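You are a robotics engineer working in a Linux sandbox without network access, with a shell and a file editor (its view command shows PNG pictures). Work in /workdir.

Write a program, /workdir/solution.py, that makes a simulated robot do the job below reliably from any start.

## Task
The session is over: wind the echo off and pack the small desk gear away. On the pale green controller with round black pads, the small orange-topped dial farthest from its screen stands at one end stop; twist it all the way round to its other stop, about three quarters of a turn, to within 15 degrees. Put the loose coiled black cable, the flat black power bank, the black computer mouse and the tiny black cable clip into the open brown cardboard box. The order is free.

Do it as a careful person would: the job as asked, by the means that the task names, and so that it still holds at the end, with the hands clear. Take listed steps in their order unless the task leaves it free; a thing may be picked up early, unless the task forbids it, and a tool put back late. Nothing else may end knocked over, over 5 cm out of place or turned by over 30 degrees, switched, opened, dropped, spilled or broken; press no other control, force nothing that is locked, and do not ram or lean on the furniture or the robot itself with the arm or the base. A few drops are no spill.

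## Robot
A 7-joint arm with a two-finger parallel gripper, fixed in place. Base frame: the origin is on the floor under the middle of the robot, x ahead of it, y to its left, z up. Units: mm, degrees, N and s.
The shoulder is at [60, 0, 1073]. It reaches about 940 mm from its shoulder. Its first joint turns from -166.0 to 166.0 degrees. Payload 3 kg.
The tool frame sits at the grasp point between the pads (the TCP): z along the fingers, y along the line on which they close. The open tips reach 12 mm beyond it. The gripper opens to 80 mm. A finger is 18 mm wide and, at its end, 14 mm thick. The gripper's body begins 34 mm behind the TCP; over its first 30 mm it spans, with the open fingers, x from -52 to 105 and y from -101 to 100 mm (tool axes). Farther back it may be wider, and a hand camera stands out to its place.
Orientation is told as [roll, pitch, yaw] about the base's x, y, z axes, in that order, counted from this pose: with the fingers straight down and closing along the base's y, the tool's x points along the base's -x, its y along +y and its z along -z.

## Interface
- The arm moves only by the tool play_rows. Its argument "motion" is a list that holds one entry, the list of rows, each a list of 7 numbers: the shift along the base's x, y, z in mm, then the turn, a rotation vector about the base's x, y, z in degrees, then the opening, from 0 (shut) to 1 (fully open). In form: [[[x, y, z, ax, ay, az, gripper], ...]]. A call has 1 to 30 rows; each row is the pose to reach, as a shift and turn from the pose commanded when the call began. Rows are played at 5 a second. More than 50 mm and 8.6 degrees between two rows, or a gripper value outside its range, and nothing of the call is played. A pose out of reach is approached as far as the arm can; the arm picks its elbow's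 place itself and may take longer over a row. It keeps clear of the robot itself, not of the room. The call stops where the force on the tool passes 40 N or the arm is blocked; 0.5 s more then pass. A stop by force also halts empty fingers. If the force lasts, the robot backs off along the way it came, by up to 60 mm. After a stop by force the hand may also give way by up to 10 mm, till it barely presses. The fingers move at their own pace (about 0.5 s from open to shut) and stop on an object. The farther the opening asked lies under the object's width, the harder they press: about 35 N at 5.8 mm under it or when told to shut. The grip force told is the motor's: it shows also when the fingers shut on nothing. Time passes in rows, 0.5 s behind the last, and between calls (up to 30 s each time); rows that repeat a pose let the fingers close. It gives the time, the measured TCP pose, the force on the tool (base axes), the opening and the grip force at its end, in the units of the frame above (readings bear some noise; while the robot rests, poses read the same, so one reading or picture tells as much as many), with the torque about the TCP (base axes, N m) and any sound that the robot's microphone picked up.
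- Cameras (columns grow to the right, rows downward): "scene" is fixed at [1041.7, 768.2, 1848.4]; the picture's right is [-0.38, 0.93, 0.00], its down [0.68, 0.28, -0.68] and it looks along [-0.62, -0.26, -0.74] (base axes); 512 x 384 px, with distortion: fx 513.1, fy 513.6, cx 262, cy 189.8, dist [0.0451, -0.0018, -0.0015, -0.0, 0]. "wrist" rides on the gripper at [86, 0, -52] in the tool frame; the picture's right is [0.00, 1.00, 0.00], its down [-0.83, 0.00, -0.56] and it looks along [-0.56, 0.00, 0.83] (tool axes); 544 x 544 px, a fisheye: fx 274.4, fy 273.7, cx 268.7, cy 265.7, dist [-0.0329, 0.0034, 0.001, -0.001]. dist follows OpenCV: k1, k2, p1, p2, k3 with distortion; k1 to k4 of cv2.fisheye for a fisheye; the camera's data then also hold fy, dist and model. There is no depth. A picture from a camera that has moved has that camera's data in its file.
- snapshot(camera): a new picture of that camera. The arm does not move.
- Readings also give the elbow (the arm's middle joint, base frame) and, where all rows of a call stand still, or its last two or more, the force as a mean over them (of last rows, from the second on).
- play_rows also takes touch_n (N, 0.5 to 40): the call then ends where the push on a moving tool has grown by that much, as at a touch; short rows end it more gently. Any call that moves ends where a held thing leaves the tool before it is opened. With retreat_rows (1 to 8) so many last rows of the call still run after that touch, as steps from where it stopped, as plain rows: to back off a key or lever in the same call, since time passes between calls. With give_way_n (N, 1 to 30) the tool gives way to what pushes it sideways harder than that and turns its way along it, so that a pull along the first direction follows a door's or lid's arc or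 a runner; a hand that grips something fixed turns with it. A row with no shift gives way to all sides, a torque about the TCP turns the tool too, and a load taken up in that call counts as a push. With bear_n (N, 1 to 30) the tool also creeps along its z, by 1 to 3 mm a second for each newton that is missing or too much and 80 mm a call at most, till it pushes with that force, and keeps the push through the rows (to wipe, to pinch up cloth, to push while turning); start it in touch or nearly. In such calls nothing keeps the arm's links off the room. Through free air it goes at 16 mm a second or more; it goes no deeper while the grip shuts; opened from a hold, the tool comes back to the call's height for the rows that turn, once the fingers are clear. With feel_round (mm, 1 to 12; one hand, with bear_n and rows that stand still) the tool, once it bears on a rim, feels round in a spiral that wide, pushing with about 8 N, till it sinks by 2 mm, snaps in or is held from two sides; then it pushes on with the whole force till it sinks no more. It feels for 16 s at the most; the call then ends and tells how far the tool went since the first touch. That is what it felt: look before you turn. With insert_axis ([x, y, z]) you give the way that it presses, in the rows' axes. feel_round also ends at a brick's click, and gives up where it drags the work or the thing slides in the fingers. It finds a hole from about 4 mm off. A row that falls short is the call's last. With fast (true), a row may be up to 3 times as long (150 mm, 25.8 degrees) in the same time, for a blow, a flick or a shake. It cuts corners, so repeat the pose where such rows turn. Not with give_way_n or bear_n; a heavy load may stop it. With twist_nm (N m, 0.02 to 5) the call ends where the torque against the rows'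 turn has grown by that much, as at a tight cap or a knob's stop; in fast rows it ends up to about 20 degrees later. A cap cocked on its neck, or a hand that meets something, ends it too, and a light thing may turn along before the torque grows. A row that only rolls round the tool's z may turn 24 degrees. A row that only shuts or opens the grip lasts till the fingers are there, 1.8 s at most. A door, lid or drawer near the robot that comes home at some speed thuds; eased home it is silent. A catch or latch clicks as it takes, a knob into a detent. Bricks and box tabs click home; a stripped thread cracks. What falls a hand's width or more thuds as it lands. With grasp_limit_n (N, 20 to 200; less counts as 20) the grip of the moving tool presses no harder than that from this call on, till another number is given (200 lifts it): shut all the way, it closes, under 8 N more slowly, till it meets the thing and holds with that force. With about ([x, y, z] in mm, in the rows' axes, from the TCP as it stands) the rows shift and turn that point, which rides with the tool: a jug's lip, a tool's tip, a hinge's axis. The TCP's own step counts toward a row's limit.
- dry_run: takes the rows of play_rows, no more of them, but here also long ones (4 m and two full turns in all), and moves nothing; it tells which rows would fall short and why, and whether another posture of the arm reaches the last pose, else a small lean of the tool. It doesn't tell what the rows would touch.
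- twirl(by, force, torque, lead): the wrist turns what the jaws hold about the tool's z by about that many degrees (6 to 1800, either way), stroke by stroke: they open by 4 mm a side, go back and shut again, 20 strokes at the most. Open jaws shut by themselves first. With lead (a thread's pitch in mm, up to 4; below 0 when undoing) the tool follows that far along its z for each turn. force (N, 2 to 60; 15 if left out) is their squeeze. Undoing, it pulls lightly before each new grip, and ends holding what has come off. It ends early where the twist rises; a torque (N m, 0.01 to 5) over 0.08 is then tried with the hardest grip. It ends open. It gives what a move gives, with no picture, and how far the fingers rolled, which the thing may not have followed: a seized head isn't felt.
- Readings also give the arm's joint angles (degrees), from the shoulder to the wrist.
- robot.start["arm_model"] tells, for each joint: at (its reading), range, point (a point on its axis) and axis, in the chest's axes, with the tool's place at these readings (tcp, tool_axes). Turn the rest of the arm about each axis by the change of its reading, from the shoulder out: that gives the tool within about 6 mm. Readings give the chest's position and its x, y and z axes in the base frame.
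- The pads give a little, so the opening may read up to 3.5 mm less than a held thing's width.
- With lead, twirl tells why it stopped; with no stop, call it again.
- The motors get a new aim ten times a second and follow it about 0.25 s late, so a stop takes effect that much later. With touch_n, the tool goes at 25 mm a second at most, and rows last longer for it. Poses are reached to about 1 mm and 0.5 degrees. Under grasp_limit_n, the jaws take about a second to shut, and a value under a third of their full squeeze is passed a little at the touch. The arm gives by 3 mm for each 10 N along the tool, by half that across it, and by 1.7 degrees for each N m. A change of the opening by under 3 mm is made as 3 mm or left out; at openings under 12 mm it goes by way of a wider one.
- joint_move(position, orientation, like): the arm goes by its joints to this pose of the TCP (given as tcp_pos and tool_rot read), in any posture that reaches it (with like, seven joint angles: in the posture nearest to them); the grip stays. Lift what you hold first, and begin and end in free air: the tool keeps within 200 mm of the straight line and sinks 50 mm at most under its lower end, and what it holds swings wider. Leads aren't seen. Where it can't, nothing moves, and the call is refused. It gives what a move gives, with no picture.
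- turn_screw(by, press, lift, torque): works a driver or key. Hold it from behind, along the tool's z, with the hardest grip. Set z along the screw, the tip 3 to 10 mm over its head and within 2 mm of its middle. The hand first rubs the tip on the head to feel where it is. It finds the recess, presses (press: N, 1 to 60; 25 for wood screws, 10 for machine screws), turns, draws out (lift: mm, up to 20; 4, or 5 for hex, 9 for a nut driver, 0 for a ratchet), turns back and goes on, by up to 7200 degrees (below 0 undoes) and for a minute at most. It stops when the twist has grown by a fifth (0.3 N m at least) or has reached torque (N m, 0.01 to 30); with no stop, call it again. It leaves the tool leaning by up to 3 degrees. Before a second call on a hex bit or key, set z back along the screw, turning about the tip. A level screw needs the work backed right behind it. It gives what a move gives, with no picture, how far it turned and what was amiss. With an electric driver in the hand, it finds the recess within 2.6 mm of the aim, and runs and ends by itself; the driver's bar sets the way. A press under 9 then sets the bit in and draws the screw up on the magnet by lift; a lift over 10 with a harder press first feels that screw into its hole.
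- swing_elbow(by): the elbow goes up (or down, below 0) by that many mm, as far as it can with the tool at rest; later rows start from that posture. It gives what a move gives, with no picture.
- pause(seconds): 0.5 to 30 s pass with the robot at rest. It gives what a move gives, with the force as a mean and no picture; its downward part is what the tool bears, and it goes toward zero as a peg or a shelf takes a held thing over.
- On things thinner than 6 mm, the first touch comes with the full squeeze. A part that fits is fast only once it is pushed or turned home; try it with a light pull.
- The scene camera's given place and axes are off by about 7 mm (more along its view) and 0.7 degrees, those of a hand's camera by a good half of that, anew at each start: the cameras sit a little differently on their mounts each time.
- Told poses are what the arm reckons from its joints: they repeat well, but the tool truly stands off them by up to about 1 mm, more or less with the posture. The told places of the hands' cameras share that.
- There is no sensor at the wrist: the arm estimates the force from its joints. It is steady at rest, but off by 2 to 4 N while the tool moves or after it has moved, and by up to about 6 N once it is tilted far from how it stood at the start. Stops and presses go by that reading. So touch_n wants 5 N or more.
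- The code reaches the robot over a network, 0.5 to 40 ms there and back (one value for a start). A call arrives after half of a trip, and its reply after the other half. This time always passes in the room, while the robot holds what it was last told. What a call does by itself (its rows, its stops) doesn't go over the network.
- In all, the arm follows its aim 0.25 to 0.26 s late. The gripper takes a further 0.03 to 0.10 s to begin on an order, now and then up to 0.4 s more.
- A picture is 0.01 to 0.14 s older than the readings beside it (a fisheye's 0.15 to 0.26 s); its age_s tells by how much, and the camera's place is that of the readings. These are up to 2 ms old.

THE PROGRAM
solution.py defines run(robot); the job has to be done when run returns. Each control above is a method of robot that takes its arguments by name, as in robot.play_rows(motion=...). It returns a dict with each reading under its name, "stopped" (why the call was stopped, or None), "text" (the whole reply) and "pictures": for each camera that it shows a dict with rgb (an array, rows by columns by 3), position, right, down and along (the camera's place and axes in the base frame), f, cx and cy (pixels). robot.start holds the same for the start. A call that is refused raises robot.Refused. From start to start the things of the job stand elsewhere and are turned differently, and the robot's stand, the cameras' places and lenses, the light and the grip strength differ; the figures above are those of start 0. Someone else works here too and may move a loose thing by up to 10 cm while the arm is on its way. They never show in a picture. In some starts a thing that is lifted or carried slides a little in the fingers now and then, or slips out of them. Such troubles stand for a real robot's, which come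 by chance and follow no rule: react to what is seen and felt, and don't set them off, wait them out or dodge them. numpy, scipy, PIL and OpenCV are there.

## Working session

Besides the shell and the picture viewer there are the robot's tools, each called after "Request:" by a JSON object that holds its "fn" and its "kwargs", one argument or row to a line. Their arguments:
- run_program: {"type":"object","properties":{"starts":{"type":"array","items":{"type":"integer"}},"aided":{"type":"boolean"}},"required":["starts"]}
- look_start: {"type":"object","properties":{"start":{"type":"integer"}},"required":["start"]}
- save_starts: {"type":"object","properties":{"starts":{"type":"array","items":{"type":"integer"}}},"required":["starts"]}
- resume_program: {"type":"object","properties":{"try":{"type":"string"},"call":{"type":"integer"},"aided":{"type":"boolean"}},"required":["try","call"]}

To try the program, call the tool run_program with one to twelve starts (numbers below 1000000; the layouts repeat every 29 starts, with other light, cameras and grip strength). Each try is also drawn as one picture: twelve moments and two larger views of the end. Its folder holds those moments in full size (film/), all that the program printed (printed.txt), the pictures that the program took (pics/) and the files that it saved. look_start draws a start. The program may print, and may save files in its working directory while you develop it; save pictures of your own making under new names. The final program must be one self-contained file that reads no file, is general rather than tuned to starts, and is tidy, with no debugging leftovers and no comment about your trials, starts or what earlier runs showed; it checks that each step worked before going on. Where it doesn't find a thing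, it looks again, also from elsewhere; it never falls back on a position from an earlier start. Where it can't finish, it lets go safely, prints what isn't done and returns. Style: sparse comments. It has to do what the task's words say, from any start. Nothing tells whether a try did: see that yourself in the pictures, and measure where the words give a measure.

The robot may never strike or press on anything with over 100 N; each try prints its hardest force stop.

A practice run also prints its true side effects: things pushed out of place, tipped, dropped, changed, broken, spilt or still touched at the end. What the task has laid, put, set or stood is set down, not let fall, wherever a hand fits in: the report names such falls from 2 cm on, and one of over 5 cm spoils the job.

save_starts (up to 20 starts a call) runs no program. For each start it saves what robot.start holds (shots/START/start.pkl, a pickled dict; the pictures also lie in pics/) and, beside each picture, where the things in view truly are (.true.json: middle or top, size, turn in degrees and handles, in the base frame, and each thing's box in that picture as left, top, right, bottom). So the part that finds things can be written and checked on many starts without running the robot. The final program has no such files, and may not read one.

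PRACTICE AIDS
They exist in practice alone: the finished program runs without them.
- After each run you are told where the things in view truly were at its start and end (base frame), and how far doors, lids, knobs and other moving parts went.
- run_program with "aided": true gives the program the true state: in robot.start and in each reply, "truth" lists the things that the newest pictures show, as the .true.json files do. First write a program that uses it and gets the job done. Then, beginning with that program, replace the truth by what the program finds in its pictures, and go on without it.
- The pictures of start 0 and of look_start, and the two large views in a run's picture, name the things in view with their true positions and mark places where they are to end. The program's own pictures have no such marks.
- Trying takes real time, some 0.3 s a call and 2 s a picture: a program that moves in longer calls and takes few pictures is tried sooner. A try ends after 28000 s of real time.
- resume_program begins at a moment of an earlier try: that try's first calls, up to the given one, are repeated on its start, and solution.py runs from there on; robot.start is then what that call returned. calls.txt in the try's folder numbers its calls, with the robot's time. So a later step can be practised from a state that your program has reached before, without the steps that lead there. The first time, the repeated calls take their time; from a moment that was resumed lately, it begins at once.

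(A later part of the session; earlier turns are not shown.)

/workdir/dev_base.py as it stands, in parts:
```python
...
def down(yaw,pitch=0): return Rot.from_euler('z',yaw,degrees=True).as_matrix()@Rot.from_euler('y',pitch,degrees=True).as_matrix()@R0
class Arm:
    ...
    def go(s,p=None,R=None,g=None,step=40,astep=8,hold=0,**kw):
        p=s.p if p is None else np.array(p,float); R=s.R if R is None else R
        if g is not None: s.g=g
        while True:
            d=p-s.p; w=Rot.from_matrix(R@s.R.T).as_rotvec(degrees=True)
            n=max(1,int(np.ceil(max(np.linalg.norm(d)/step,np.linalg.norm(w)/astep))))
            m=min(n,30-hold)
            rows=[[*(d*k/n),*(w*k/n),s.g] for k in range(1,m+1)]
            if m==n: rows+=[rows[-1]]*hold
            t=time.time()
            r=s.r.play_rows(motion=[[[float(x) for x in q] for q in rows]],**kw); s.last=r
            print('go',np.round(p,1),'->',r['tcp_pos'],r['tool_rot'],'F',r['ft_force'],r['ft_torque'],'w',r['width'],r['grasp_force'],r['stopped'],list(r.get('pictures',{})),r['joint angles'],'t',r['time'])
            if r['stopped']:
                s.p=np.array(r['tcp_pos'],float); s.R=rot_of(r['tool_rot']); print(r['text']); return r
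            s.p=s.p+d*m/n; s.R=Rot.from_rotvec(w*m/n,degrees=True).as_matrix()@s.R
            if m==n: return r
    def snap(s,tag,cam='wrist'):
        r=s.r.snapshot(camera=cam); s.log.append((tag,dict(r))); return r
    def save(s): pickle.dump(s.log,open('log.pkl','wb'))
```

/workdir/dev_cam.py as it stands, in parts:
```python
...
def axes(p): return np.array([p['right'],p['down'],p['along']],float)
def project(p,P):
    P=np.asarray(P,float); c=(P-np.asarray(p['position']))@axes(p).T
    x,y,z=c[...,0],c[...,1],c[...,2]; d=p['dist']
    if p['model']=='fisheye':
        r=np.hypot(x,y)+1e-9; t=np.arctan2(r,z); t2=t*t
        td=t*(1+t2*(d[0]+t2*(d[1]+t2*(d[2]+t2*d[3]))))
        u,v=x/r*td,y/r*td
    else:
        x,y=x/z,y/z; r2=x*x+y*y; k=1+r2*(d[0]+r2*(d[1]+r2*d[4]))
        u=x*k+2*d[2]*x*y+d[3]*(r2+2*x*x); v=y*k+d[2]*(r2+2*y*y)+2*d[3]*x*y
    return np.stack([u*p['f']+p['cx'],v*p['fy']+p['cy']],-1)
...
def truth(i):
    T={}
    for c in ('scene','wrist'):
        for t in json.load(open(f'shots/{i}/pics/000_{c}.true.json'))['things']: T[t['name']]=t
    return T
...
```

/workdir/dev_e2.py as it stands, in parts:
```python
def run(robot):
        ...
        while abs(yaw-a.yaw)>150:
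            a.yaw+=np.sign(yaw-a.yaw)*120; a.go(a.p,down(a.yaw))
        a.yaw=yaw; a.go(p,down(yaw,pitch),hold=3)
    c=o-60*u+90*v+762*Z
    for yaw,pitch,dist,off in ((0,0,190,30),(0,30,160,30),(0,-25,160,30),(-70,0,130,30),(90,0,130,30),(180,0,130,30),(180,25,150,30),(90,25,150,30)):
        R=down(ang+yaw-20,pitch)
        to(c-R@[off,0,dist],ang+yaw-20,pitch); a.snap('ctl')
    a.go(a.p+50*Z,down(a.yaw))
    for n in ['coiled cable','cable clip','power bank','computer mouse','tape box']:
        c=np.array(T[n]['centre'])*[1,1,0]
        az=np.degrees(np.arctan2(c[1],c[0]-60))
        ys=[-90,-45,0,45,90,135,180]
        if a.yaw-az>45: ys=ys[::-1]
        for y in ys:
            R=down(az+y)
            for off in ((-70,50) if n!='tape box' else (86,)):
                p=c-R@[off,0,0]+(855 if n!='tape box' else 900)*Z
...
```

View /workdir/v/z.png

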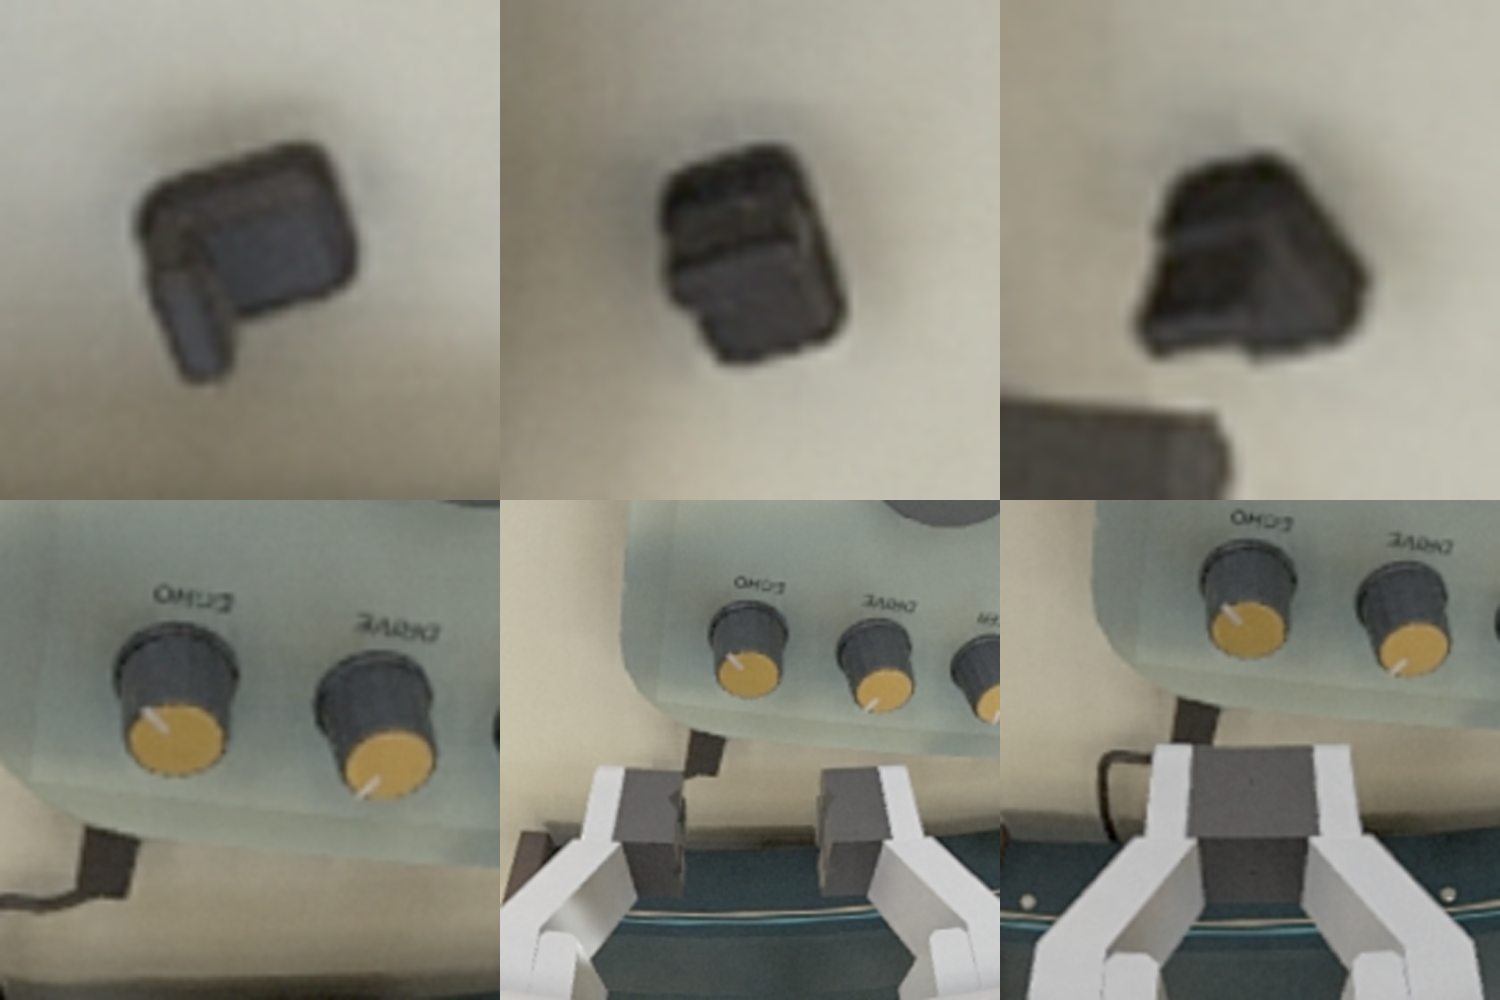

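```bash
cd /workdir; mkdir -p src; cat > src/a_head.py <<'E'
"""Winds the echo dial of the pad controller off and packs the small desk gear into the box."""
import cv2
import numpy as np
from scipy import ndimage
from scipy.optimize import least_squares
from scipy.spatial import ConvexHull
from scipy.spatial.transform import Rotation

UP = np.array([0.0, 0.0, 1.0])
DESK = 740.0
SHOULDER = np.array([60.0, 0.0, 1073.0])
FINGERS_DOWN = np.diag([-1.0, 1.0, -1.0])
CAMERA_AT = np.array([86.0, 0.0, -52.0])

# The controller in its own frame: x along its rows, y toward the dials.
PADS = np.array([(x + 50.0 * k, y) for x, y in ((-111.8, -58.4), (-86.8, -12.4), (-111.8, 33.6)) for k in range(5)])
DIALS = np.array([(28.1 + 31.0 * k, 89.6) for k in range(4)])
SCREEN = np.array([-62.0, 90.0])
PAD_Z, PAD_RADIUS = DESK + 22.5, 20.5
DIAL_Z, DIAL_RADIUS = DESK + 36.0, 5.8


class Trouble(Exception):
    """A step that could not be done."""


def wrap(angle, period=360.0):
    return (angle + period / 2) % period - period / 2


def unit(angle):
    a = np.radians(angle)
    return np.stack([np.cos(a), np.sin(a)], -1)


def bearing(v):
    return np.degrees(np.arctan2(v[..., 1], v[..., 0]))


def turn(axis, angle):
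    return Rotation.from_euler(axis, angle, degrees=True).as_matrix()


def spin(rotvec):
    return Rotation.from_rotvec(rotvec, degrees=True).as_matrix()


def at_height(xy, z):
    xy = np.asarray(xy, float)[..., :2]
    return np.concatenate([xy, np.broadcast_to(z, xy.shape[:-1])[..., None]], -1)


class Pose:
    def __init__(self, p, R):
        self.p, self.R = np.array(p, float), np.array(R, float)

    @staticmethod
    def flat(xy, yaw, z=DESK):
        return Pose([xy[0], xy[1], z], turn('z', yaw))

    def __call__(self, points):
        return np.asarray(points, float) @ self.R.T + self.p

    def __matmul__(self, other):
        return Pose(self(other.p), self.R @ other.R)

    def inverse(self):
        return Pose(-self.p @ self.R, self.R.T)

    def moved(self, shift):
        return Pose(self.p + shift, self.R)

    def lifted_to(self, z):
        return Pose([self.p[0], self.p[1], z], self.R)

    @property
    def yaw(self):
        return bearing(self.R[:, 1]) - 90.0

    @property
    def tilt(self):
        return np.degrees(np.arccos(min(1.0, abs(self.R[2, 2]))))


E
cat > src/b_view.py <<'E'
# ---------------------------------------------------------------- pictures

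class View:
    """A picture with its camera; mount corrects the told place and axes."""

    def __init__(self, picture, mount=None, tool=None, opening=80.0):
        self.rgb = picture['rgb'].astype(np.float32)
        self.fisheye = picture['model'] == 'fisheye'
        self.focal = np.array([picture['f'], picture['fy']])
        self.centre = np.array([picture['cx'], picture['cy']])
        self.dist = np.array(picture['dist'], float)
        u, _, vt = np.linalg.svd(np.array([picture[k] for k in ('right', 'down', 'along')], float).T)
        self.told = Pose(picture['position'], u @ vt)
        self.tool, self.opening = tool, opening
        self.remount(np.zeros(6) if mount is None else mount)
        logs = np.log(cv2.GaussianBlur(self.rgb, (0, 0), 0.7) + 6.0)
        self.light = logs.mean(-1)
        self.grey = np.exp(self.light)
        self.warm = cv2.GaussianBlur(logs[..., 0] - logs[..., 2], (0, 0), 0.6)
        self.red = cv2.GaussianBlur(logs[..., 0] - logs[..., 1], (0, 0), 0.6)
        self.valid = self._clear_of_hand()

    def remount(self, mount):
        self.camera = self.told @ Pose(mount[:3], spin(mount[3:]))
        self.eye = self.camera.p

    def pixels(self, points):
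        x, y, z = np.moveaxis((points - self.eye) @ self.camera.R, -1, 0)
        d = self.dist
        if self.fisheye:
            r = np.hypot(x, y) + 1e-9
            t = np.minimum(np.arctan2(r, z), 1.6)
            s = t * t
            k = t * (1 + s * (d[0] + s * (d[1] + s * (d[2] + s * d[3])))) / r
            u, v = x * k, y * k
        else:
            z = np.maximum(z, 1.0)
            x, y = x / z, y / z
            s = np.minimum(x * x + y * y, 1.5)
            k = 1 + s * (d[0] + s * (d[1] + s * d[4]))
            u = x * k + 2 * d[2] * x * y + d[3] * (s + 2 * x * x)
            v = y * k + d[2] * (s + 2 * y * y) + 2 * d[3] * x * y
        return np.stack([u, v], -1) * self.focal + self.centre

    def cast(self, points, z):
        """Where the lines of sight through these points meet the level z."""
        ray = points - self.eye
        return self.eye + ray * ((z - self.eye[2]) / np.minimum(ray[..., 2:], -1.0))

    def sample(self, points, *layers):
        uv = self.pixels(points).astype(np.float32)
        flat = uv.reshape(-1, uv.shape[-2], 2) if uv.ndim > 1 else uv.reshape(1, 1, 2)
        out = [cv2.remap(getattr(self, name), flat, None, cv2.INTER_LINEAR).reshape(uv.shape[:-1]) for name in layers]
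        return out if len(out) > 1 else out[0]

    def _clear_of_hand(self):
        h, w = self.light.shape
        mask = np.zeros((h, w), np.uint8)
        mask[2:-2, 2:-2] = 1
        if self.fisheye:
            rows, cols = np.mgrid[:h, :w]
            mask[np.hypot(cols - self.centre[0], rows - self.centre[1]) > 0.985 * self.focal[0]] = 0
        if self.fisheye and self.tool is not None:
            hand = np.zeros((h, w), np.uint8)
            for block in hand_blocks(self.opening):
                uv = self.pixels(self.tool(block)).astype(np.float32)
                cv2.fillConvexPoly(hand, np.round(cv2.convexHull(uv)).astype(np.int32), 1)
            edge = self.pixels(self.tool([(22.0, y, -33.0) for y in np.linspace(-160, 160, 33)]))
            cv2.fillPoly(hand, [np.round(np.vstack([edge, [(w, h), (0, h)]])).astype(np.int32)], 1)
            mask[cv2.dilate(hand, np.ones((9, 9), np.uint8)) > 0] = 0
        return mask.astype(np.float32)


class Grid:
    """A level patch of the room, as an array."""

    def __init__(self, centre, half, step):
        self.step = step
        half = np.broadcast_to(half, 2)
        self.origin = np.asarray(centre, float)[:2] - half
        nx, ny = (2 * half / step).astype(int) + 1
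        self.shape = (ny, nx)
        self.xy = self.origin + step * np.stack(np.meshgrid(np.arange(nx), np.arange(ny)), -1)

    def index(self, points):
        return (np.asarray(points)[..., :2] - self.origin) / self.step

    def read(self, layer, points):
        i = np.rint(self.index(points)).astype(int)
        return layer[np.clip(i[..., 1], 0, self.shape[0] - 1), np.clip(i[..., 0], 0, self.shape[1] - 1)]

    def fill(self, *point_sets):
        mask = np.zeros(self.shape, np.uint8)
        for points in point_sets:
            hull = cv2.convexHull(self.index(points).astype(np.float32))
            cv2.fillConvexPoly(mask, np.round(hull * 16).astype(np.int32), 1, shift=4)
        return mask > 0


def disc(radius):
    n = int(np.ceil(radius))
    return (np.hypot(*np.mgrid[-n:n + 1, -n:n + 1]) <= radius + 0.01).astype(np.uint8)


def peaks(score, radius, floor, most):
    rows, cols = np.nonzero((score >= cv2.dilate(score, disc(radius))) & (score > floor))
    order = np.argsort(-score[rows, cols])[:most]
    return rows[order], cols[order]


def find_edges(view, points, normals, reach, layer, sign=1.0):
    """For each point, how far along its normal the layer steps up, and by how much."""
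    pixel = np.median(np.linalg.norm(points - view.eye, axis=1)) / view.focal[0]
    step = pixel / 2
    n = int(reach / step) + 5
    offsets = np.arange(-n, n + 1) * step
    along = np.cross(normals, UP)
    lines = points[:, None] + offsets[:, None] * normals[:, None]
    profile, valid = view.sample(np.stack([lines + k * pixel * along[:, None] for k in (-1, 0, 1)]), layer, 'valid')
    profile, valid = sign * profile.mean(0), valid.min(0) > 0.99
    slope = ndimage.gaussian_filter1d(profile, 1.6, axis=1, order=1, mode='nearest')
    slope[~ndimage.minimum_filter1d(valid, 9, axis=1)] = 0
    i = 3 + np.argmax((slope * np.exp(-0.5 * (offsets / reach) ** 2))[:, 3:-3], axis=1)
    k = np.arange(len(points))
    a, b, c = slope[k, i - 1], slope[k, i], slope[k, i + 1]
    shift = np.clip(0.5 * (a - c) / np.minimum(a - 2 * b + c, -1e-9), -1, 1)
    return offsets[i] + shift * step, np.maximum(b, 0) * 7, valid[:, n - 4:n + 5].all(1)


def find_circle(view, centre, radius, reach, layer, sign):
    """The middle of a level disc near centre, or None."""
    centre = np.array(centre, float)
    normals = at_height(unit(np.arange(0, 360, 9.0)), 0.0)
    design = np.c_[normals[:, :2], np.ones(len(normals))]
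    for span in (reach, reach / 2, reach / 3):
        offset, height, seen = find_edges(view, centre + radius * normals, normals, span, layer, sign)
        if seen.mean() < 0.95 or np.median(height) < 0.08:
            return None
        weight = np.ones(len(normals))
        for _ in range(5):
            x = np.linalg.lstsq(design * weight[:, None], offset * weight, rcond=None)[0]
            miss = design @ x - offset
            weight = 1 / np.hypot(1, miss / (0.03 * radius + 0.1))
        centre[:2] += x[:2]
    good = np.median(abs(miss)) < 0.04 * radius + 0.15 and abs(x[2]) < 0.1 * radius + 1
    return centre if good else None


E
cat > src/c_ctl.py <<'E'
# ---------------------------------------------------------------- the controller

def find_controller(view, centre=(350.0, 150.0), half=800.0):
    """The controller's pose, from its dark round pads and its pale blue screen; or None."""
    grid = Grid(centre, half, 2.5)
    light, warm, valid = view.sample(at_height(grid.xy, PAD_Z), 'light', 'warm', 'valid')
    inner = np.pad(disc(6.5), 3).astype(np.float32)
    ring = (disc(10) - np.pad(disc(8.7), 1)).astype(np.float32)
    pad = cv2.filter2D(light, -1, ring / ring.sum() - inner / inner.sum())
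    pad = np.clip(pad, -0.3, 0.6) * cv2.erode(valid, disc(10))
    spots = grid.xy[peaks(pad, 8, 0.15, 150)]
    gaps = spots[None] - spots[:, None]
    best, best_score = None, 0.0
    screen = SCREEN + np.array([(x, y) for x in range(-45, 46, 10) for y in (-8, 0, 8)])
    for i, j in zip(*np.nonzero(abs(np.linalg.norm(gaps, axis=-1) - 100) < 7)):
        R = turn('z', bearing(gaps[i, j]))[:2, :2]
        origins = spots[i] - PADS @ R.T
        scores = grid.read(pad, origins[:, None] + PADS @ R.T).sum(1)
        for origin, score in zip(origins[scores > 2.0], scores[scores > 2.0]):
            lit, dark = origin + screen @ R.T, origin + PADS @ R.T
            glow = np.median(grid.read(light, lit)) - np.median(grid.read(light, dark))
            blue = np.median(grid.read(warm, dark)) - np.median(grid.read(warm, lit))
            if glow > 0.7 and blue > -0.05 and score > best_score:
                best, best_score = (origin, R), score
    if best is None:
        return None
    model = PADS @ best[1].T + best[0]
    apart = np.linalg.norm(model[:, None] - spots, axis=-1)
    near = apart.min(1) < 12
    if near.sum() < 8:
        return None
    a, b = PADS[near], spots[apart.argmin(1)[near]]
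    cross = (a - a.mean(0)).T @ (b - b.mean(0))
    yaw = np.degrees(np.arctan2(cross[0, 1] - cross[1, 0], np.trace(cross)))
    return Pose.flat(b.mean(0) - turn('z', yaw)[:2, :2] @ a.mean(0), yaw, 0.0)


def calibrate(views, guess):
    """The hand camera's mount and the controller's pose, from several views of the pads."""
    marks = at_height(PADS, PAD_Z)
    sightings = []
    for view in views:
        pose = find_controller(view, guess.p, 260.0) or guess
        found = [(k, find_circle(view, p, PAD_RADIUS, 4.5, 'light', 1)) for k, p in enumerate(pose(marks))]
        found = [(k, view.pixels(p)) for k, p in found if p is not None]
        if len(found) >= 5:
            sightings.append((view, marks[[k for k, _ in found]], np.array([uv for _, uv in found])))
    if len(sightings) < 3:
        return None

    def misses(x):
        pose = Pose.flat(x[6:8], x[8], x[9])
        out = [x[:3] / 6.0, x[3:6] / 0.6, x[9:10] / 0.4]
        for (view, points, uv), slack in zip(sightings, x[10:].reshape(-1, 6)):
            view.remount(x[:6] + slack)
            out += [(view.pixels(pose(points)) - uv).ravel() / 0.3, slack[:3] / 0.3, slack[3:] / 0.05]
        return np.concatenate(out)

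    start = np.r_[np.zeros(6), guess.p[:2], guess.yaw, 0.0, np.zeros(6 * len(sightings))]
    fit = least_squares(misses, least_squares(misses, start).x, loss='soft_l1', f_scale=2.0)
    for view in views:
        view.remount(fit.x[:6])
    if np.median(abs(fit.fun)) > 2.5:
        return None
    print('cal', np.round(fit.x[:10], 2), [len(s[1]) for s in sightings], np.round(np.median(abs(fit.fun)), 2), np.round(fit.x[10:].reshape(-1, 6)[:, :3].std(0), 2))  # DEV
    return fit.x[:6], Pose.flat(fit.x[6:8], fit.x[8], 0.0)


E
cat > src/b_hand.py <<'E'
def hand_blocks(opening):
    """Convex pieces of the two fingers, in the tool frame."""
    levels = [(12.0, 0.0, 14.0, 9.0), (-7.0, 0.0, 16.0, 9.0), (-23.0, 12.0, 27.0, 10.5), (-36.0, 0.0, 27.0, 10.5)]
    return [np.array([(x * w, side * (opening / 2 + y), z) for z, y0, y1, w in pair for y in (y0, y1) for x in (-1, 1)])
            for side in (-1, 1) for pair in zip(levels, levels[1:])]


E
cat > dev_lib.py <<'E'
import glob,pickle,json
exec(''.join(open(f).read() for f in sorted(glob.glob('/workdir/src/*.py'))))
from dev_cam import truth,start,deskframe
def tool_of(pic):
    v=View(pic); s,c=0.5624,0.8269
    return v.told@Pose(CAMERA_AT,np.array([[0,1,0],[-c,0,-s],[-s,0,c]]).T).inverse()
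def wview(r,mount=None,opening=80.):
    pic=r['pictures']['wrist']; return View(pic,mount,tool_of(pic),opening)
def show(view,gam=0.7): return (255*(view.rgb[...,::-1]/255)**gam).astype('u1').copy()
def tile(ims,cols,path):
    ims=list(ims)
    while len(ims)%cols: ims.append(ims[0]*0)
    cv2.imwrite(path,np.vstack([np.hstack(ims[i:i+cols]) for i in range(0,len(ims),cols)]))
E
python3 - <<'E'
from dev_lib import *
import time
for i in range(40):
    s=start(i); d=np.array(truth(i)['pad controller echo dial']['centre'][:2]); o=f'{i}'
    for c in ('scene','wrist'):
        t=time.time(); p=find_controller(View(s['pictures'][c]))
        o+=' '+('None' if p is None else f"{np.linalg.norm(p(at_height(DIALS[3],0))[:2]-d):.0f} {p.yaw:.0f}")
    print(o,end=' | ')
print(time.time()-t)
for run,tag in (('004_start9','ctl'),('003_start1','dial')):
    L=pickle.load(open(f'runs/{run}/log.pkl','rb'))
    V=[wview(r) for t,r in L if t==tag][:8]
    g=find_controller(V[0]); t=time.time()
    m,p=calibrate(V,g); print(time.time()-t,p(at_height(DIALS[3],0)))
    for v in V: print(np.round(find_circle(v,p(at_height(DIALS[3],DIAL_Z)),DIAL_RADIUS,3,'warm',-1),1),end=' ')
    print()
    np.save(f'runs/{run}/mount.npy',m)
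E
```

```text
0 None None | 1 None None | 2 None None | 3 None None | 4 None None | 5 None None | 6 None None | 7 None None | 8 None 3 -55 | 9 None None | 10 None None | 11 None None | 12 None 19 -55 | 13 None None | 14 None None | 15 None 18 -55 | 16 None None | 17 None None | 18 None None | 19 None None | 20 None 3 -55 | 21 None None | 22 None None | 23 None 3 -54 | 24 None None | 25 None None | 26 None 8 -55 | 27 None None | 28 None None | 29 None None | 30 None None | 31 None None | 32 None None | 33 None None | 34 None None | 35 None 3 -54 | 36 None None | 37 None None | 38 None None | 39 None 6 -55 | 0.16132879257202148Traceback (most recent call last):
  File "<stdin>", line 14, in <module>
  File "<string>", line 282, in calibrate
AttributeError: 'NoneType' object has no attribute 'p'
```

```bash
cd /workdir; python3 - <<'E'
from dev_lib import *
L=pickle.load(open(f'runs/004_start9/log.pkl','rb'))
V=[wview(r) for t,r in L if t=='ctl'][:2]+[View(start(9)['pictures']['scene'])]
P=Pose.flat((443,338),-55,0)
ims=[]
for v in V:
    a,b=np.meshgrid(np.arange(-170,170,0.8),np.arange(150,-150,-0.8))
    uv=v.pixels(P(np.stack([a,b,a*0+762],-1))).astype('f4')
    im=cv2.remap(show(v),uv,None,cv2.INTER_LINEAR)
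    for q in list(PADS)+list(DIALS)+[SCREEN]: cv2.circle(im,(int((q[0]+170)/.8),int((150-q[1])/.8)),2,(0,0,255),-1)
    ims.append(im)
    print(np.round(v.sample(P(at_height(PADS,762)),'light'),2),np.round(v.sample(P(at_height(PADS+[25,0],762)),'light'),2))
tile(ims,3,'v/z.png')
E
```

```text
[3.96 4.01 4.01 3.99 3.97 4.17 4.08 4.16 4.1  4.1  3.97 4.03 4.01 3.95
 3.99] [4.54 4.55 4.49 4.45 4.63 4.56 4.46 4.53 4.5  4.67 4.6  4.58 4.62 4.59
 4.67]
[3.91 3.89 3.91 3.93 3.91 4.07 4.08 4.06 4.   3.96 3.83 3.88 3.9  3.79
 3.75] [4.46 4.49 4.5  4.42 4.55 4.51 4.52 4.47 4.36 4.56 4.49 4.55 4.46 4.36
 4.5 ]
[4.09 4.13 4.12 4.12 4.13 4.29 4.25 4.26 4.23 4.19 4.07 4.07 4.08 4.04
 4.01] [4.55 4.57 4.61 4.57 4.6  4.65 4.72 4.67 4.63 4.63 4.57 4.63 4.59 4.54
 4.66]
```

View /workdir/v/z.png

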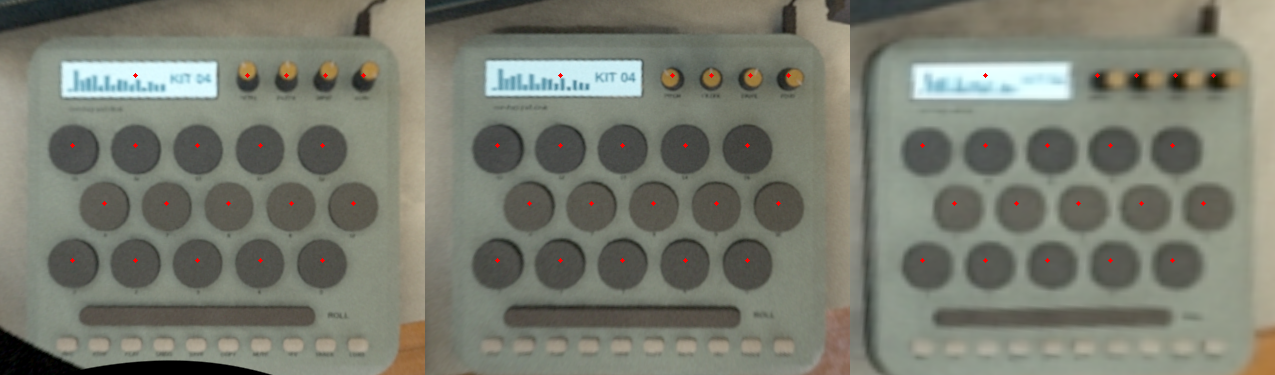

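```bash
cd /workdir; python3 - <<'E'
s=open('src/c_ctl.py').read()
s=s.replace("""    pad = np.clip(pad, -0.3, 0.6) * cv2.erode(valid, disc(10))
    spots = grid.xy[peaks(pad, 8, 0.15, 150)]
""","""    pad *= cv2.erode(valid, disc(10))
    spots = grid.xy[peaks(pad, 8, 0.15, 400)]
    pad = np.clip(pad, -0.3, 0.5)
""").replace("SCREEN + np.array([(x, y) for x in range(-45, 46, 10) for y in (-8, 0, 8)])","SCREEN + np.array([(x, y) for x in range(-50, 51, 10) for y in (-5, 3, 9)])")
open('src/c_ctl.py','w').write(s)
s=open('src/a_head.py').read().replace("[-62.0, 90.0]","[-60.0, 88.0]").replace("DESK + 22.5, 20.5","DESK + 22.5, 20.0")
open('src/a_head.py','w').write(s)
E
cat > dev_t1.py <<'E'
from dev_lib import *
import time
for i in range(40):
    s=start(i); d=np.array(truth(i)['pad controller echo dial']['centre'][:2]); o=f'{i}'
    for c in ('scene','wrist'):
        t=time.time(); p=find_controller(View(s['pictures'][c]))
        o+=' '+('None' if p is None else f"{np.linalg.norm(p(at_height(DIALS[3],0))[:2]-d):.0f} {p.yaw:.0f}")
    print(o,end=' | ')
print(time.time()-t)
for run,tag in (('004_start9','ctl'),('003_start1','dial')):
    L=pickle.load(open(f'runs/{run}/log.pkl','rb'))
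    V=[wview(r) for t,r in L if t==tag][:8]
    g=find_controller(V[0]); t=time.time()
    m,p=calibrate(V,g); print(time.time()-t,p(at_height(DIALS[3],0)))
    for v in V:
        c=find_circle(v,p(at_height(DIALS[3],DIAL_Z)),DIAL_RADIUS,3,'warm',-1); print(None if c is None else np.round(c[:2],1),end=' ')
    print()
    np.save(f'runs/{run}/mount.npy',m)
E
python3 dev_t1.py
```

```text
0 14 -55 1 -55 | 1 15 -55 1 -55 | 2 6 -55 13 -54 | 3 9 -100 13 -100 | 4 10 -100 0 -100 | 5 14 -55 7 -55 | 6 9 -56 9 -55 | 7 19 -55 3 -55 | 8 11 -55 3 -55 | 9 4 -55 4 -55 | 10 13 -55 18 -55 | 11 3 -55 4 -55 | 12 6 -55 19 -55 | 13 10 -56 3 -55 | 14 9 -100 10 -100 | 15 7 -55 18 -56 | 16 13 -100 9 -100 | 17 20 -56 8 -55 | 18 9 -55 1 -55 | 19 28 -54 9 -55 | 20 1 -55 2 -55 | 21 14 -101 3 -100 | 22 52 -54 1 -55 | 23 16 -55 3 -55 | 24 3 -55 15 -53 | 25 9 -55 6 -55 | 26 26 -56 8 -55 | 27 18 -56 8 -55 | 28 2 -54 5 -55 | 29 2 -55 4 -55 | 30 11 -55 12 -56 | 31 15 -55 6 -56 | 32 None 6 -101 | 33 24 -100 2 -100 | 34 0 -55 6 -55 | 35 10 -54 3 -54 | 36 15 -55 7 -54 | 37 23 -55 7 -55 | 38 12 -54 10 -55 | 39 32 -56 6 -55 | 0.16335558891296387
cal [-1.7400e+00  2.0700e+00 -2.1000e-01 -3.0000e-01  4.3000e-01 -2.8000e-01
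  4.4315e+02  3.3736e+02 -5.4640e+01 -6.4000e-01] [15, 15, 14, 11, 14, 15, 15, 14] 0.22 [ 0.39  0.32 86.27]
2.6135129928588867 [586.29859601 290.44154501   0.        ]
[585.4 290.4] [586.2 290.9] [584.5 290.2] [585.8 291.2] [586.  290.2] [586.2 290.6] [585.4 289.9] [585.3 291.4] 
cal [ 1.7460e+01 -3.0290e+01 -2.9460e+01 -3.0000e-01  2.2400e+00 -2.8900e+00
  4.3020e+02  2.8332e+02 -5.1280e+01 -1.0000e-02] [14, 9, 9, 9, 5, 5, 5, 5] 0.33 [25.43  0.32  0.46]
1.7922942638397217 [575.85926596 244.89338556   0.        ]
[576. 244.] [575.9 244.2] None None None [576.1 244.7] [576.  244.6] [576.1 244.7] 
```

```bash
cd /workdir; python3 - <<'E'
s=open('src/c_ctl.py').read()
s=s.replace("""            if glow > 0.7 and blue > -0.05 and score > best_score:
""","""            glows = grid.read(light, lit) - np.median(grid.read(light, dark)) > 0.7
            score += 5 * glows.mean()
            if glows.mean() > 0.6 and blue > -0.05 and score > best_score:
""").replace("""            glow = np.median(grid.read(light, lit)) - np.median(grid.read(light, dark))
""","").replace("for x in range(-50, 51, 10) for y in (-5, 3, 9)","for x in range(-55, 56, 10) for y in (-4, 3, 9)")
s=s.replace("""        pose = find_controller(view, guess.p, 260.0) or guess
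""","""        pose = find_controller(view, guess.p, 260.0)
        if pose is None or np.linalg.norm(pose.p - guess.p) > 25:
            pose = guess
""")
s=s.replace("""            out += [(view.pixels(pose(points)) - uv).ravel() / 0.3, slack[:3] / 0.3, slack[3:] / 0.05]
""","""            off = (view.pixels(pose(points)) - uv).ravel() / 0.3
            out += [off / (1 + (off / 2) ** 2) ** 0.25, slack[:3] / 0.3, slack[3:] / 0.05]
""").replace("least_squares(misses, least_squares(misses, start).x, loss='soft_l1', f_scale=2.0)","least_squares(misses, start, method='lm')")
s=s.replace("np.round(fit.x[:10], 2)","np.round(fit.x[:10], 2).tolist()")
open('src/c_ctl.py','w').write(s)
E
python3 dev_t1.py | cut -c1-900
```

```text
0 14 -55 1 -55 | 1 15 -55 1 -55 | 2 6 -55 13 -54 | 3 9 -100 13 -100 | 4 10 -100 0 -100 | 5 14 -55 7 -55 | 6 9 -56 9 -55 | 7 19 -55 3 -55 | 8 11 -55 3 -55 | 9 4 -55 4 -55 | 10 13 -55 18 -55 | 11 3 -55 4 -55 | 12 6 -55 19 -55 | 13 10 -56 3 -55 | 14 9 -100 10 -100 | 15 7 -55 18 -56 | 16 13 -100 9 -100 | 17 20 -56 8 -55 | 18 9 -55 1 -55 | 19 28 -54 9 -55 | 20 1 -55 2 -55 | 21 14 -101 3 -100 | 22 52 -54 1 -55 | 23 16 -55 3 -55 | 24 3 -55 15 -53 | 25 9 -55 6 -55 | 26 26 -56 8 -55 | 27 18 -56 8 -55 | 28 2 -54 5 -55 | 29 2 -55 4 -55 | 30 11 -55 12 -56 | 31 15 -55 6 -56 | 32 None 6 -101 | 33 24 -100 2 -100 | 34 0 -55 6 -55 | 35 10 -54 3 -54 | 36 15 -55 7 -54 | 37 23 -55 7 -55 | 38 12 -54 10 -55 | 39 32 -56 6 -55 | 0.16814136505126953
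cal [-1.55, 2.48, 0.01, -0.16, 0.21, 0.02, 443.44, 337.66, -55.03, -0.55] [15, 15, 14, 11, 14, 15, 15, 14] 0.16 [0.1  0.09 0.15]
0.9876856803894043 [586.27041428 289.79179214   0.        ]
[585.1 289.5] [586.  290.1] [584.1 289.4] [585.2 290.4] [586.  289.7] [586. 290.] [585.3 289.4] [585.5 290.7] 
cal [-0.89, 2.94, -6.98, -0.06, 0.19, 0.15, 478.0, 303.29, -54.94, -0.03] [14, 9, 9, 13, 5, 5, 5, 5] 0.19 [0.1  0.12 0.07]
0.6255354881286621 [620.89954963 255.62540671   0.        ]
[620.6 254.8] [620.7 255.1] [621.2 255.7] [621.4 255.5] [620.7 255.5] [621.1 255.5] [621.  255.4] [621.  255.4] 
```

```bash
cd /workdir; cat > dev_carve.py <<'E'
from dev_lib import *
L=pickle.load(open('runs/004_start9/log.pkl','rb')); m=np.load('runs/004_start9/mount.npy')
T=truth(9)
out=[]
for n,half,st in (('computer mouse',(40,60,48),1),('power bank',(32,72,30),1),('coiled cable',(62,40,18),0.7),('cable clip',(15,12,27),0.4)):
    V=[wview(r,m) for t,r in L if t==n]
    P=Pose.flat(T[n]['centre'],T[n]['yaw'])
    x,y,z=np.meshgrid(np.arange(-half[0],half[0]+.1,st),np.arange(-half[1],half[1]+.1,st),np.arange(st/2,half[2],st),indexing='ij')
    pts=np.stack([x,y,z],-1); votes=np.zeros(x.shape)
    for v in V:
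        bg=cv2.GaussianBlur(cv2.morphologyEx(v.grey,cv2.MORPH_CLOSE,disc(60)),(0,0),5)
        v.free=((v.grey>0.55*bg)&(v.valid>0)).astype('f4')
        if n!='coiled cable':
            lab,k=ndimage.label(v.free); ar=np.bincount(lab.ravel()); v.free[ar[lab]<6000]=0
        votes+=v.sample(P(pts),'free')>0.5
    occ=votes<=1
    lab,k=ndimage.label(occ); occ=lab==np.argmax(np.bincount(lab.ravel())[1:])+1
    q=pts[occ]; print(n,len(V),q.min(0).round(1),q.max(0).round(1))
    np.save('v/'+n.replace(' ','_')+'.npy',q)
    H=(occ*z).max(2); s=400/max(H.shape)
    im=np.zeros((800,400,3),'u1')
    a=cv2.resize(cv2.applyColorMap((H/H.max()*255).astype('u1'),cv2.COLORMAP_JET).transpose(1,0,2)[::-1],None,fx=s,fy=s,interpolation=0); im[:a.shape[0],:a.shape[1]]=a[:400,:400]
    for k,ax in enumerate((1,0)):
        a=cv2.resize(occ.any(ax).T[::-1].astype('u1')*255,None,fx=s,fy=s,interpolation=0)[-199:,:400] if n!='cable clip' else cv2.resize(occ.any(ax).T[::-1].astype('u1')*255,None,fx=s/2,fy=s/2,interpolation=0)
        im[400+200*k:400+200*k+a.shape[0],:a.shape[1]]=a[...,None]
    out.append(im)
    if n=='computer mouse':
        for yy in range(-52,54,8):
            s_=q[abs(q[:,1]-yy)<.1]
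            if len(s_): print(yy,'top',s_[:,2].max(),'w',[ (zz,float(np.ptp(s_[abs(s_[:,2]-zz-.5)<.1][:,0])+1)) for zz in (1,6,12,18,24,30,36) if (abs(s_[:,2]-zz-.5)<.1).any()])
tile(out,4,'v/z.png')
E
python3 dev_carve.py
```

```text
computer mouse 14 [-30.  -53.    0.5] [32.  53.  47.5]
-52 top 8.5 w [(1, 17.0), (6, 13.0)]
-44 top 23.5 w [(1, 43.0), (6, 42.0), (12, 39.0), (18, 31.0)]
-36 top 33.5 w [(1, 55.0), (6, 54.0), (12, 52.0), (18, 49.0), (24, 43.0), (30, 31.0)]
-28 top 41.5 w [(1, 59.0), (6, 59.0), (12, 58.0), (18, 56.0), (24, 52.0), (30, 44.0), (36, 30.0)]
-20 top 47.5 w [(1, 61.0), (6, 61.0), (12, 61.0), (18, 59.0), (24, 56.0), (30, 50.0), (36, 40.0)]
-12 top 47.5 w [(1, 62.0), (6, 61.0), (12, 61.0), (18, 60.0), (24, 56.0), (30, 50.0), (36, 42.0)]
-4 top 47.5 w [(1, 61.0), (6, 61.0), (12, 60.0), (18, 59.0), (24, 56.0), (30, 50.0), (36, 39.0)]
4 top 47.5 w [(1, 59.0), (6, 59.0), (12, 58.0), (18, 56.0), (24, 53.0), (30, 46.0), (36, 35.0)]
12 top 44.5 w [(1, 57.0), (6, 57.0), (12, 55.0), (18, 54.0), (24, 50.0), (30, 41.0), (36, 27.0)]
20 top 38.5 w [(1, 55.0), (6, 55.0), (12, 54.0), (18, 52.0), (24, 47.0), (30, 35.0), (36, 18.0)]
28 top 32.5 w [(1, 53.0), (6, 54.0), (12, 52.0), (18, 48.0), (24, 39.0), (30, 17.0)]
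36 top 30.5 w [(1, 51.0), (6, 50.0), (12, 48.0), (18, 43.0), (24, 24.0), (30, 5.0)]
44 top 22.5 w [(1, 46.0), (6, 46.0), (12, 42.0), (18, 28.0)]
52 top 10.5 w [(1, 24.0), (6, 22.0)]
power bank 13 [-26.  -71.    0.5] [24.  67.  29.5]
coiled cable 14 [-55.7 -38.6   0.4] [57.  34.9 17.8]
cable clip 13 [-10.6  -7.6   0.2] [11.8  9.2 26.6]
```

View /workdir/v/z.png

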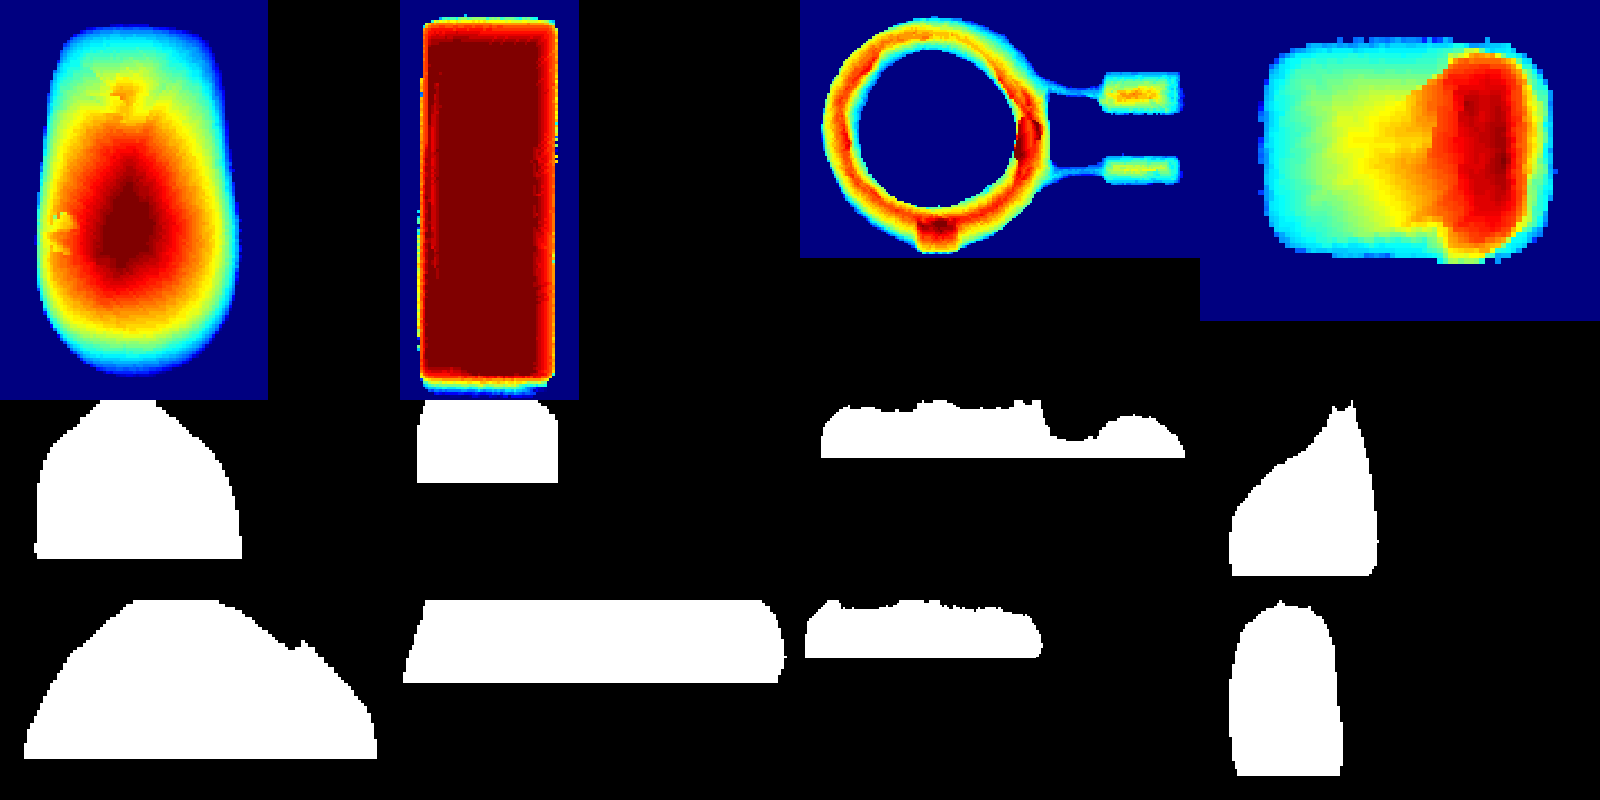

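```bash
cd /workdir; python3 - <<'E'
from dev_lib import *
L=pickle.load(open('runs/004_start9/log.pkl','rb')); m=np.load('runs/004_start9/mount.npy')
T=truth(9)
P=Pose.flat(T['tape box']['centre'],-45,0)
V=[wview(r,m) for t,r in L if t=='tape box']
v=V[2]
a,b=np.meshgrid(np.arange(-120,120,0.3),np.arange(75,-75,-0.3))
im=cv2.remap(show(v),v.pixels(P(np.stack([a,b,a*0+802],-1))).astype('f4'),None,cv2.INTER_CUBIC)
for c in [(-100,-65),(100,-65),(100,65),(-100,65)]: cv2.circle(im,(int((c[0]+120)/.3),int((75-c[1])/.3)),2,(0,0,255),-1)
for v in V[:3]:
  for ax,c,sg in ((0,100,1),(0,100,-1),(1,65,1),(1,65,-1)):
    o=np.arange(-6,4.1,0.5); t=np.arange(-30,30,2.); O,Tt=np.meshgrid(o,t)
    q=np.stack([sg*(c+O),Tt,O*0+802] if ax==0 else [Tt,sg*(c+O),O*0+802],-1)
    if v is V[2]: print(ax,sg,np.round(v.sample(P(q),'grey').mean(0)).astype(int).tolist())
F=[wview(r,m,o) for (t,r),o in zip([x for x in L if x[0]=='fing'],(80,60,40,20,0))]
a,b=np.meshgrid(np.arange(-20,60,0.1),np.arange(-38,22,0.12))
v=F[2]
im2=cv2.remap(show(v,0.6),v.pixels(v.tool(np.stack([a*0+9,a,b],-1))).astype('f4'),None,cv2.INTER_CUBIC)
for y in range(-20,60,10): cv2.line(im2,(int((y+20)/.1),0),(int((y+20)/.1),500),(0,200,0),1); cv2.putText(im2,str(y),(int((y+20)/.1),12),0,.4,(0,0,255))
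for z in range(-30,22,10): cv2.line(im2,(0,int((z+38)/.12)),(800,int((z+38)/.12)),(0,200,0),1); cv2.putText(im2,str(z),(0,int((z+38)/.12)),0,.4,(0,0,255))
# hand in the scene pictures
H=[View(r['pictures']['scene']) for t,r in L if t=='hand']; ims=[]
for v,yaw in zip(H,(45,90,135,180,225)):
    tool=Pose([126.3,537.6,1000],turn('z',yaw)@FINGERS_DOWN); c=v.pixels(tool([0,0,-40.]))
    k=3; M=np.array([[k,0,200-k*c[0]],[0,k,200-k*c[1]]]); i3=cv2.warpAffine(show(v),M,(400,400),flags=cv2.INTER_CUBIC)
    def dr(pts,col):
        cv2.polylines(i3,[np.round(v.pixels(tool(pts))@M[:,:2].T+M[:,2]).astype('i4')],True,col,1)
    dr([(-52,-101,-34),(105,-101,-34),(105,100,-34),(-52,100,-34)],(0,255,0))
    for s in (-1,1): dr([(-9,s*40,12),(9,s*40,12),(9,s*54,12),(-9,s*54,12)],(0,0,255))
    ims.append(i3)
cv2.imwrite('v/z.png',np.vstack([np.hstack([im[:500,:800],im2[:500,:800]]),np.hstack(ims[:4])]))
print(H[0].eye)
E
```

```text
0 1 [18, 18, 18, 18, 17, 17, 17, 17, 17, 16, 16, 16, 16, 18, 18, 18, 18, 18, 18, 17, 16]
0 -1 [53, 54, 55, 57, 60, 64, 69, 77, 88, 102, 114, 122, 127, 128, 128, 128, 128, 128, 128, 128, 128]
1 1 [31, 31, 32, 33, 35, 37, 41, 46, 52, 58, 64, 70, 76, 79, 81, 82, 83, 84, 84, 85, 86]
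1 -1 [55, 55, 56, 56, 56, 58, 60, 63, 64, 63, 62, 59, 56, 52, 50, 50, 51, 51, 52, 52, 51]
[3.000e-01 8.650e+02 1.649e+03]
```

View /workdir/v/z.png

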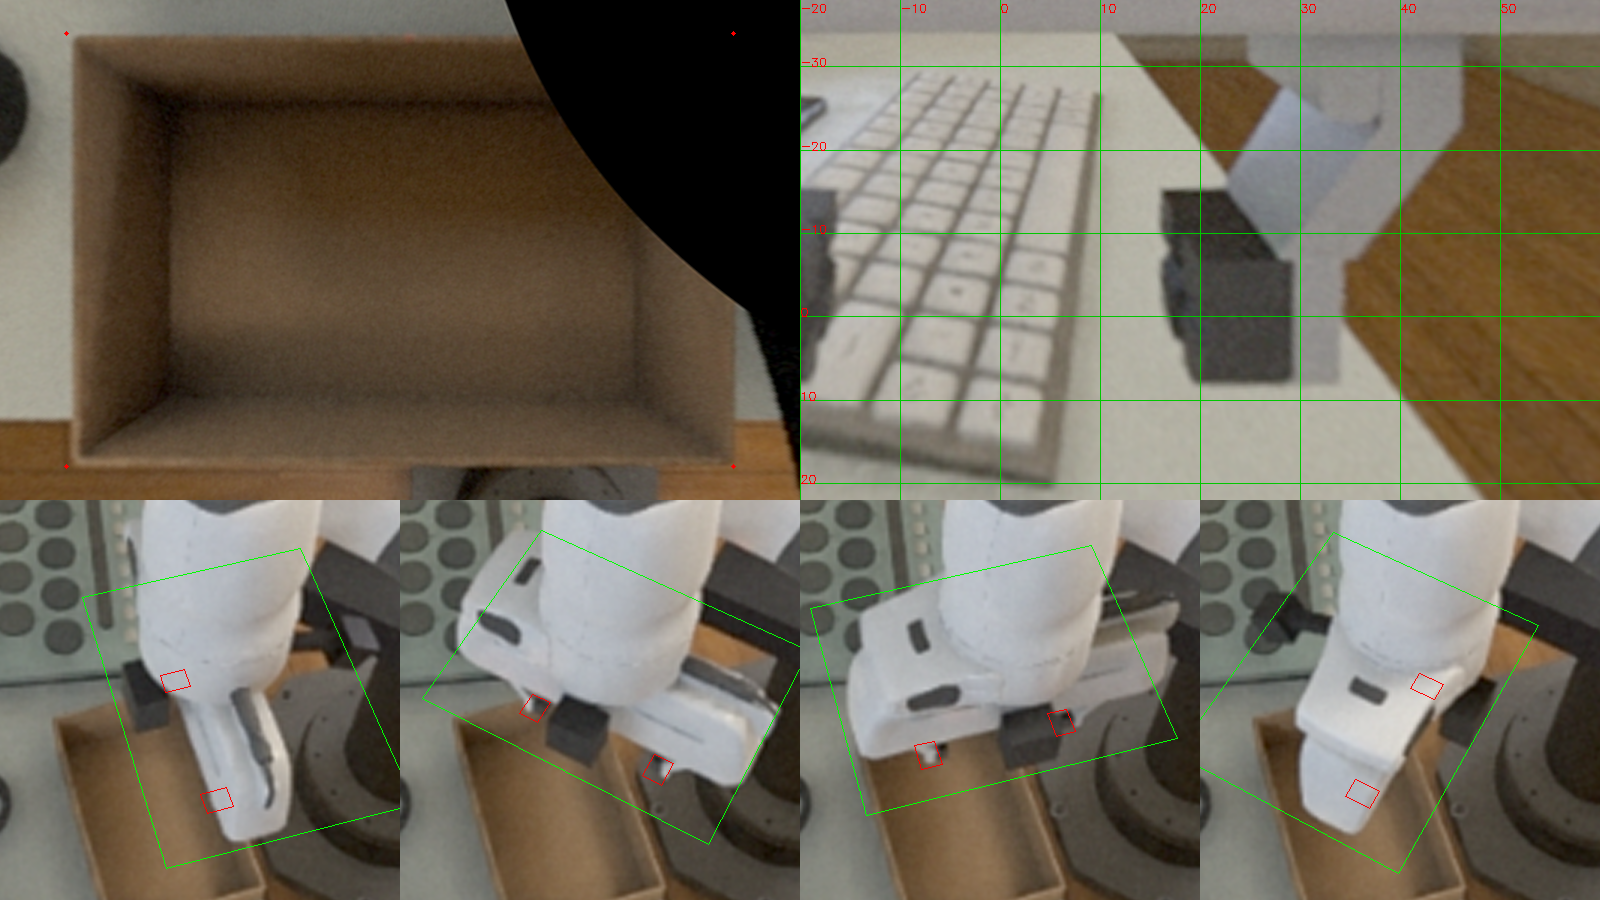

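```bash
cd /workdir; cat > dev_e3.py <<'E'
def run(robot):
    a=Arm(robot)
    T={t['name']:t for t in robot.start['truth']}
    d=np.array(T['pad controller echo dial']['centre'],float)
    ang=45 if d[1]>0 else 0
    u=np.array([np.cos(np.radians(ang)),np.sin(np.radians(ang)),0]); v=np.array([-u[1],u[0],0]); Z=np.array([0,0,1.])
    o=d*[1,1,0]; b=np.array(T['tape box']['centre'])*[1,1,0]
    def probe(tag,p,z0,z1,yaw,g=0):
        a.go(a.p*[1,1,0]+880*Z,g=g); a.go(p+880*Z,down(yaw)); a.go(p+z0*Z,hold=3)
        f0=a.last['mean force'][2]; out=[]
        z=z0
        while z>z1:
            z-=1; r=robot.play_rows(motion=[[[0,0,-1,0,0,0,g]]*3]); a.p=a.p-Z
            out.append((round(z,1),r['tcp_pos'][2],round(r['mean force'][2]-f0,1)))
            if out[-1][2]>7: break
        print('PROBE',tag,out[-7:])
    probe('desk',o-100*u+770*v,757,744,ang)
    probe('desk open',o-100*u+770*v,757,744,ang,0.5)
    probe('bank',np.array(T['power bank']['centre'])*[1,1,0],783,768,ang)
    probe('palm',b,773,755,ang+90)
    probe('rim',b+98.5*v,818,802,ang)
    a.go(a.p+60*Z); a.snap('x')
    # dial
    row=ang-100
    a.go(o+880*Z,down(row+45+90),g=0.27); a.go(o+778*Z,hold=3); a.snap('d')
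    for k in range(4):
        a.go(g=0.0,hold=4,grasp_limit_n=20)
        for j in range(6):
            r=a.go(R=down(row+135+15*(j+1)),hold=3,astep=5)
            print('TW',k,j,r['ft_torque'][2],r['ft_force'],r['width'],r['grasp_force'],r['text'].split('\n')[-1][:0],[l for l in r['text'].split('\n') if 'sound' in l or 'hear' in l])
            if k==3 and j==1: break
        a.go(g=0.27,hold=4); r=a.snap('d'); print('NOW',[(t['name'][15:],t['now']) for t in r['truth'] if 'dial' in t['name']])
        a.go(R=down(row+135),hold=1)
    a.go(a.p+100*Z)
    a.save()
E
cat dev_base.py dev_e3.py | sed "s/^            print('go'/            if 0: print('go'/" > solution.py
```

```text
(no output)
```

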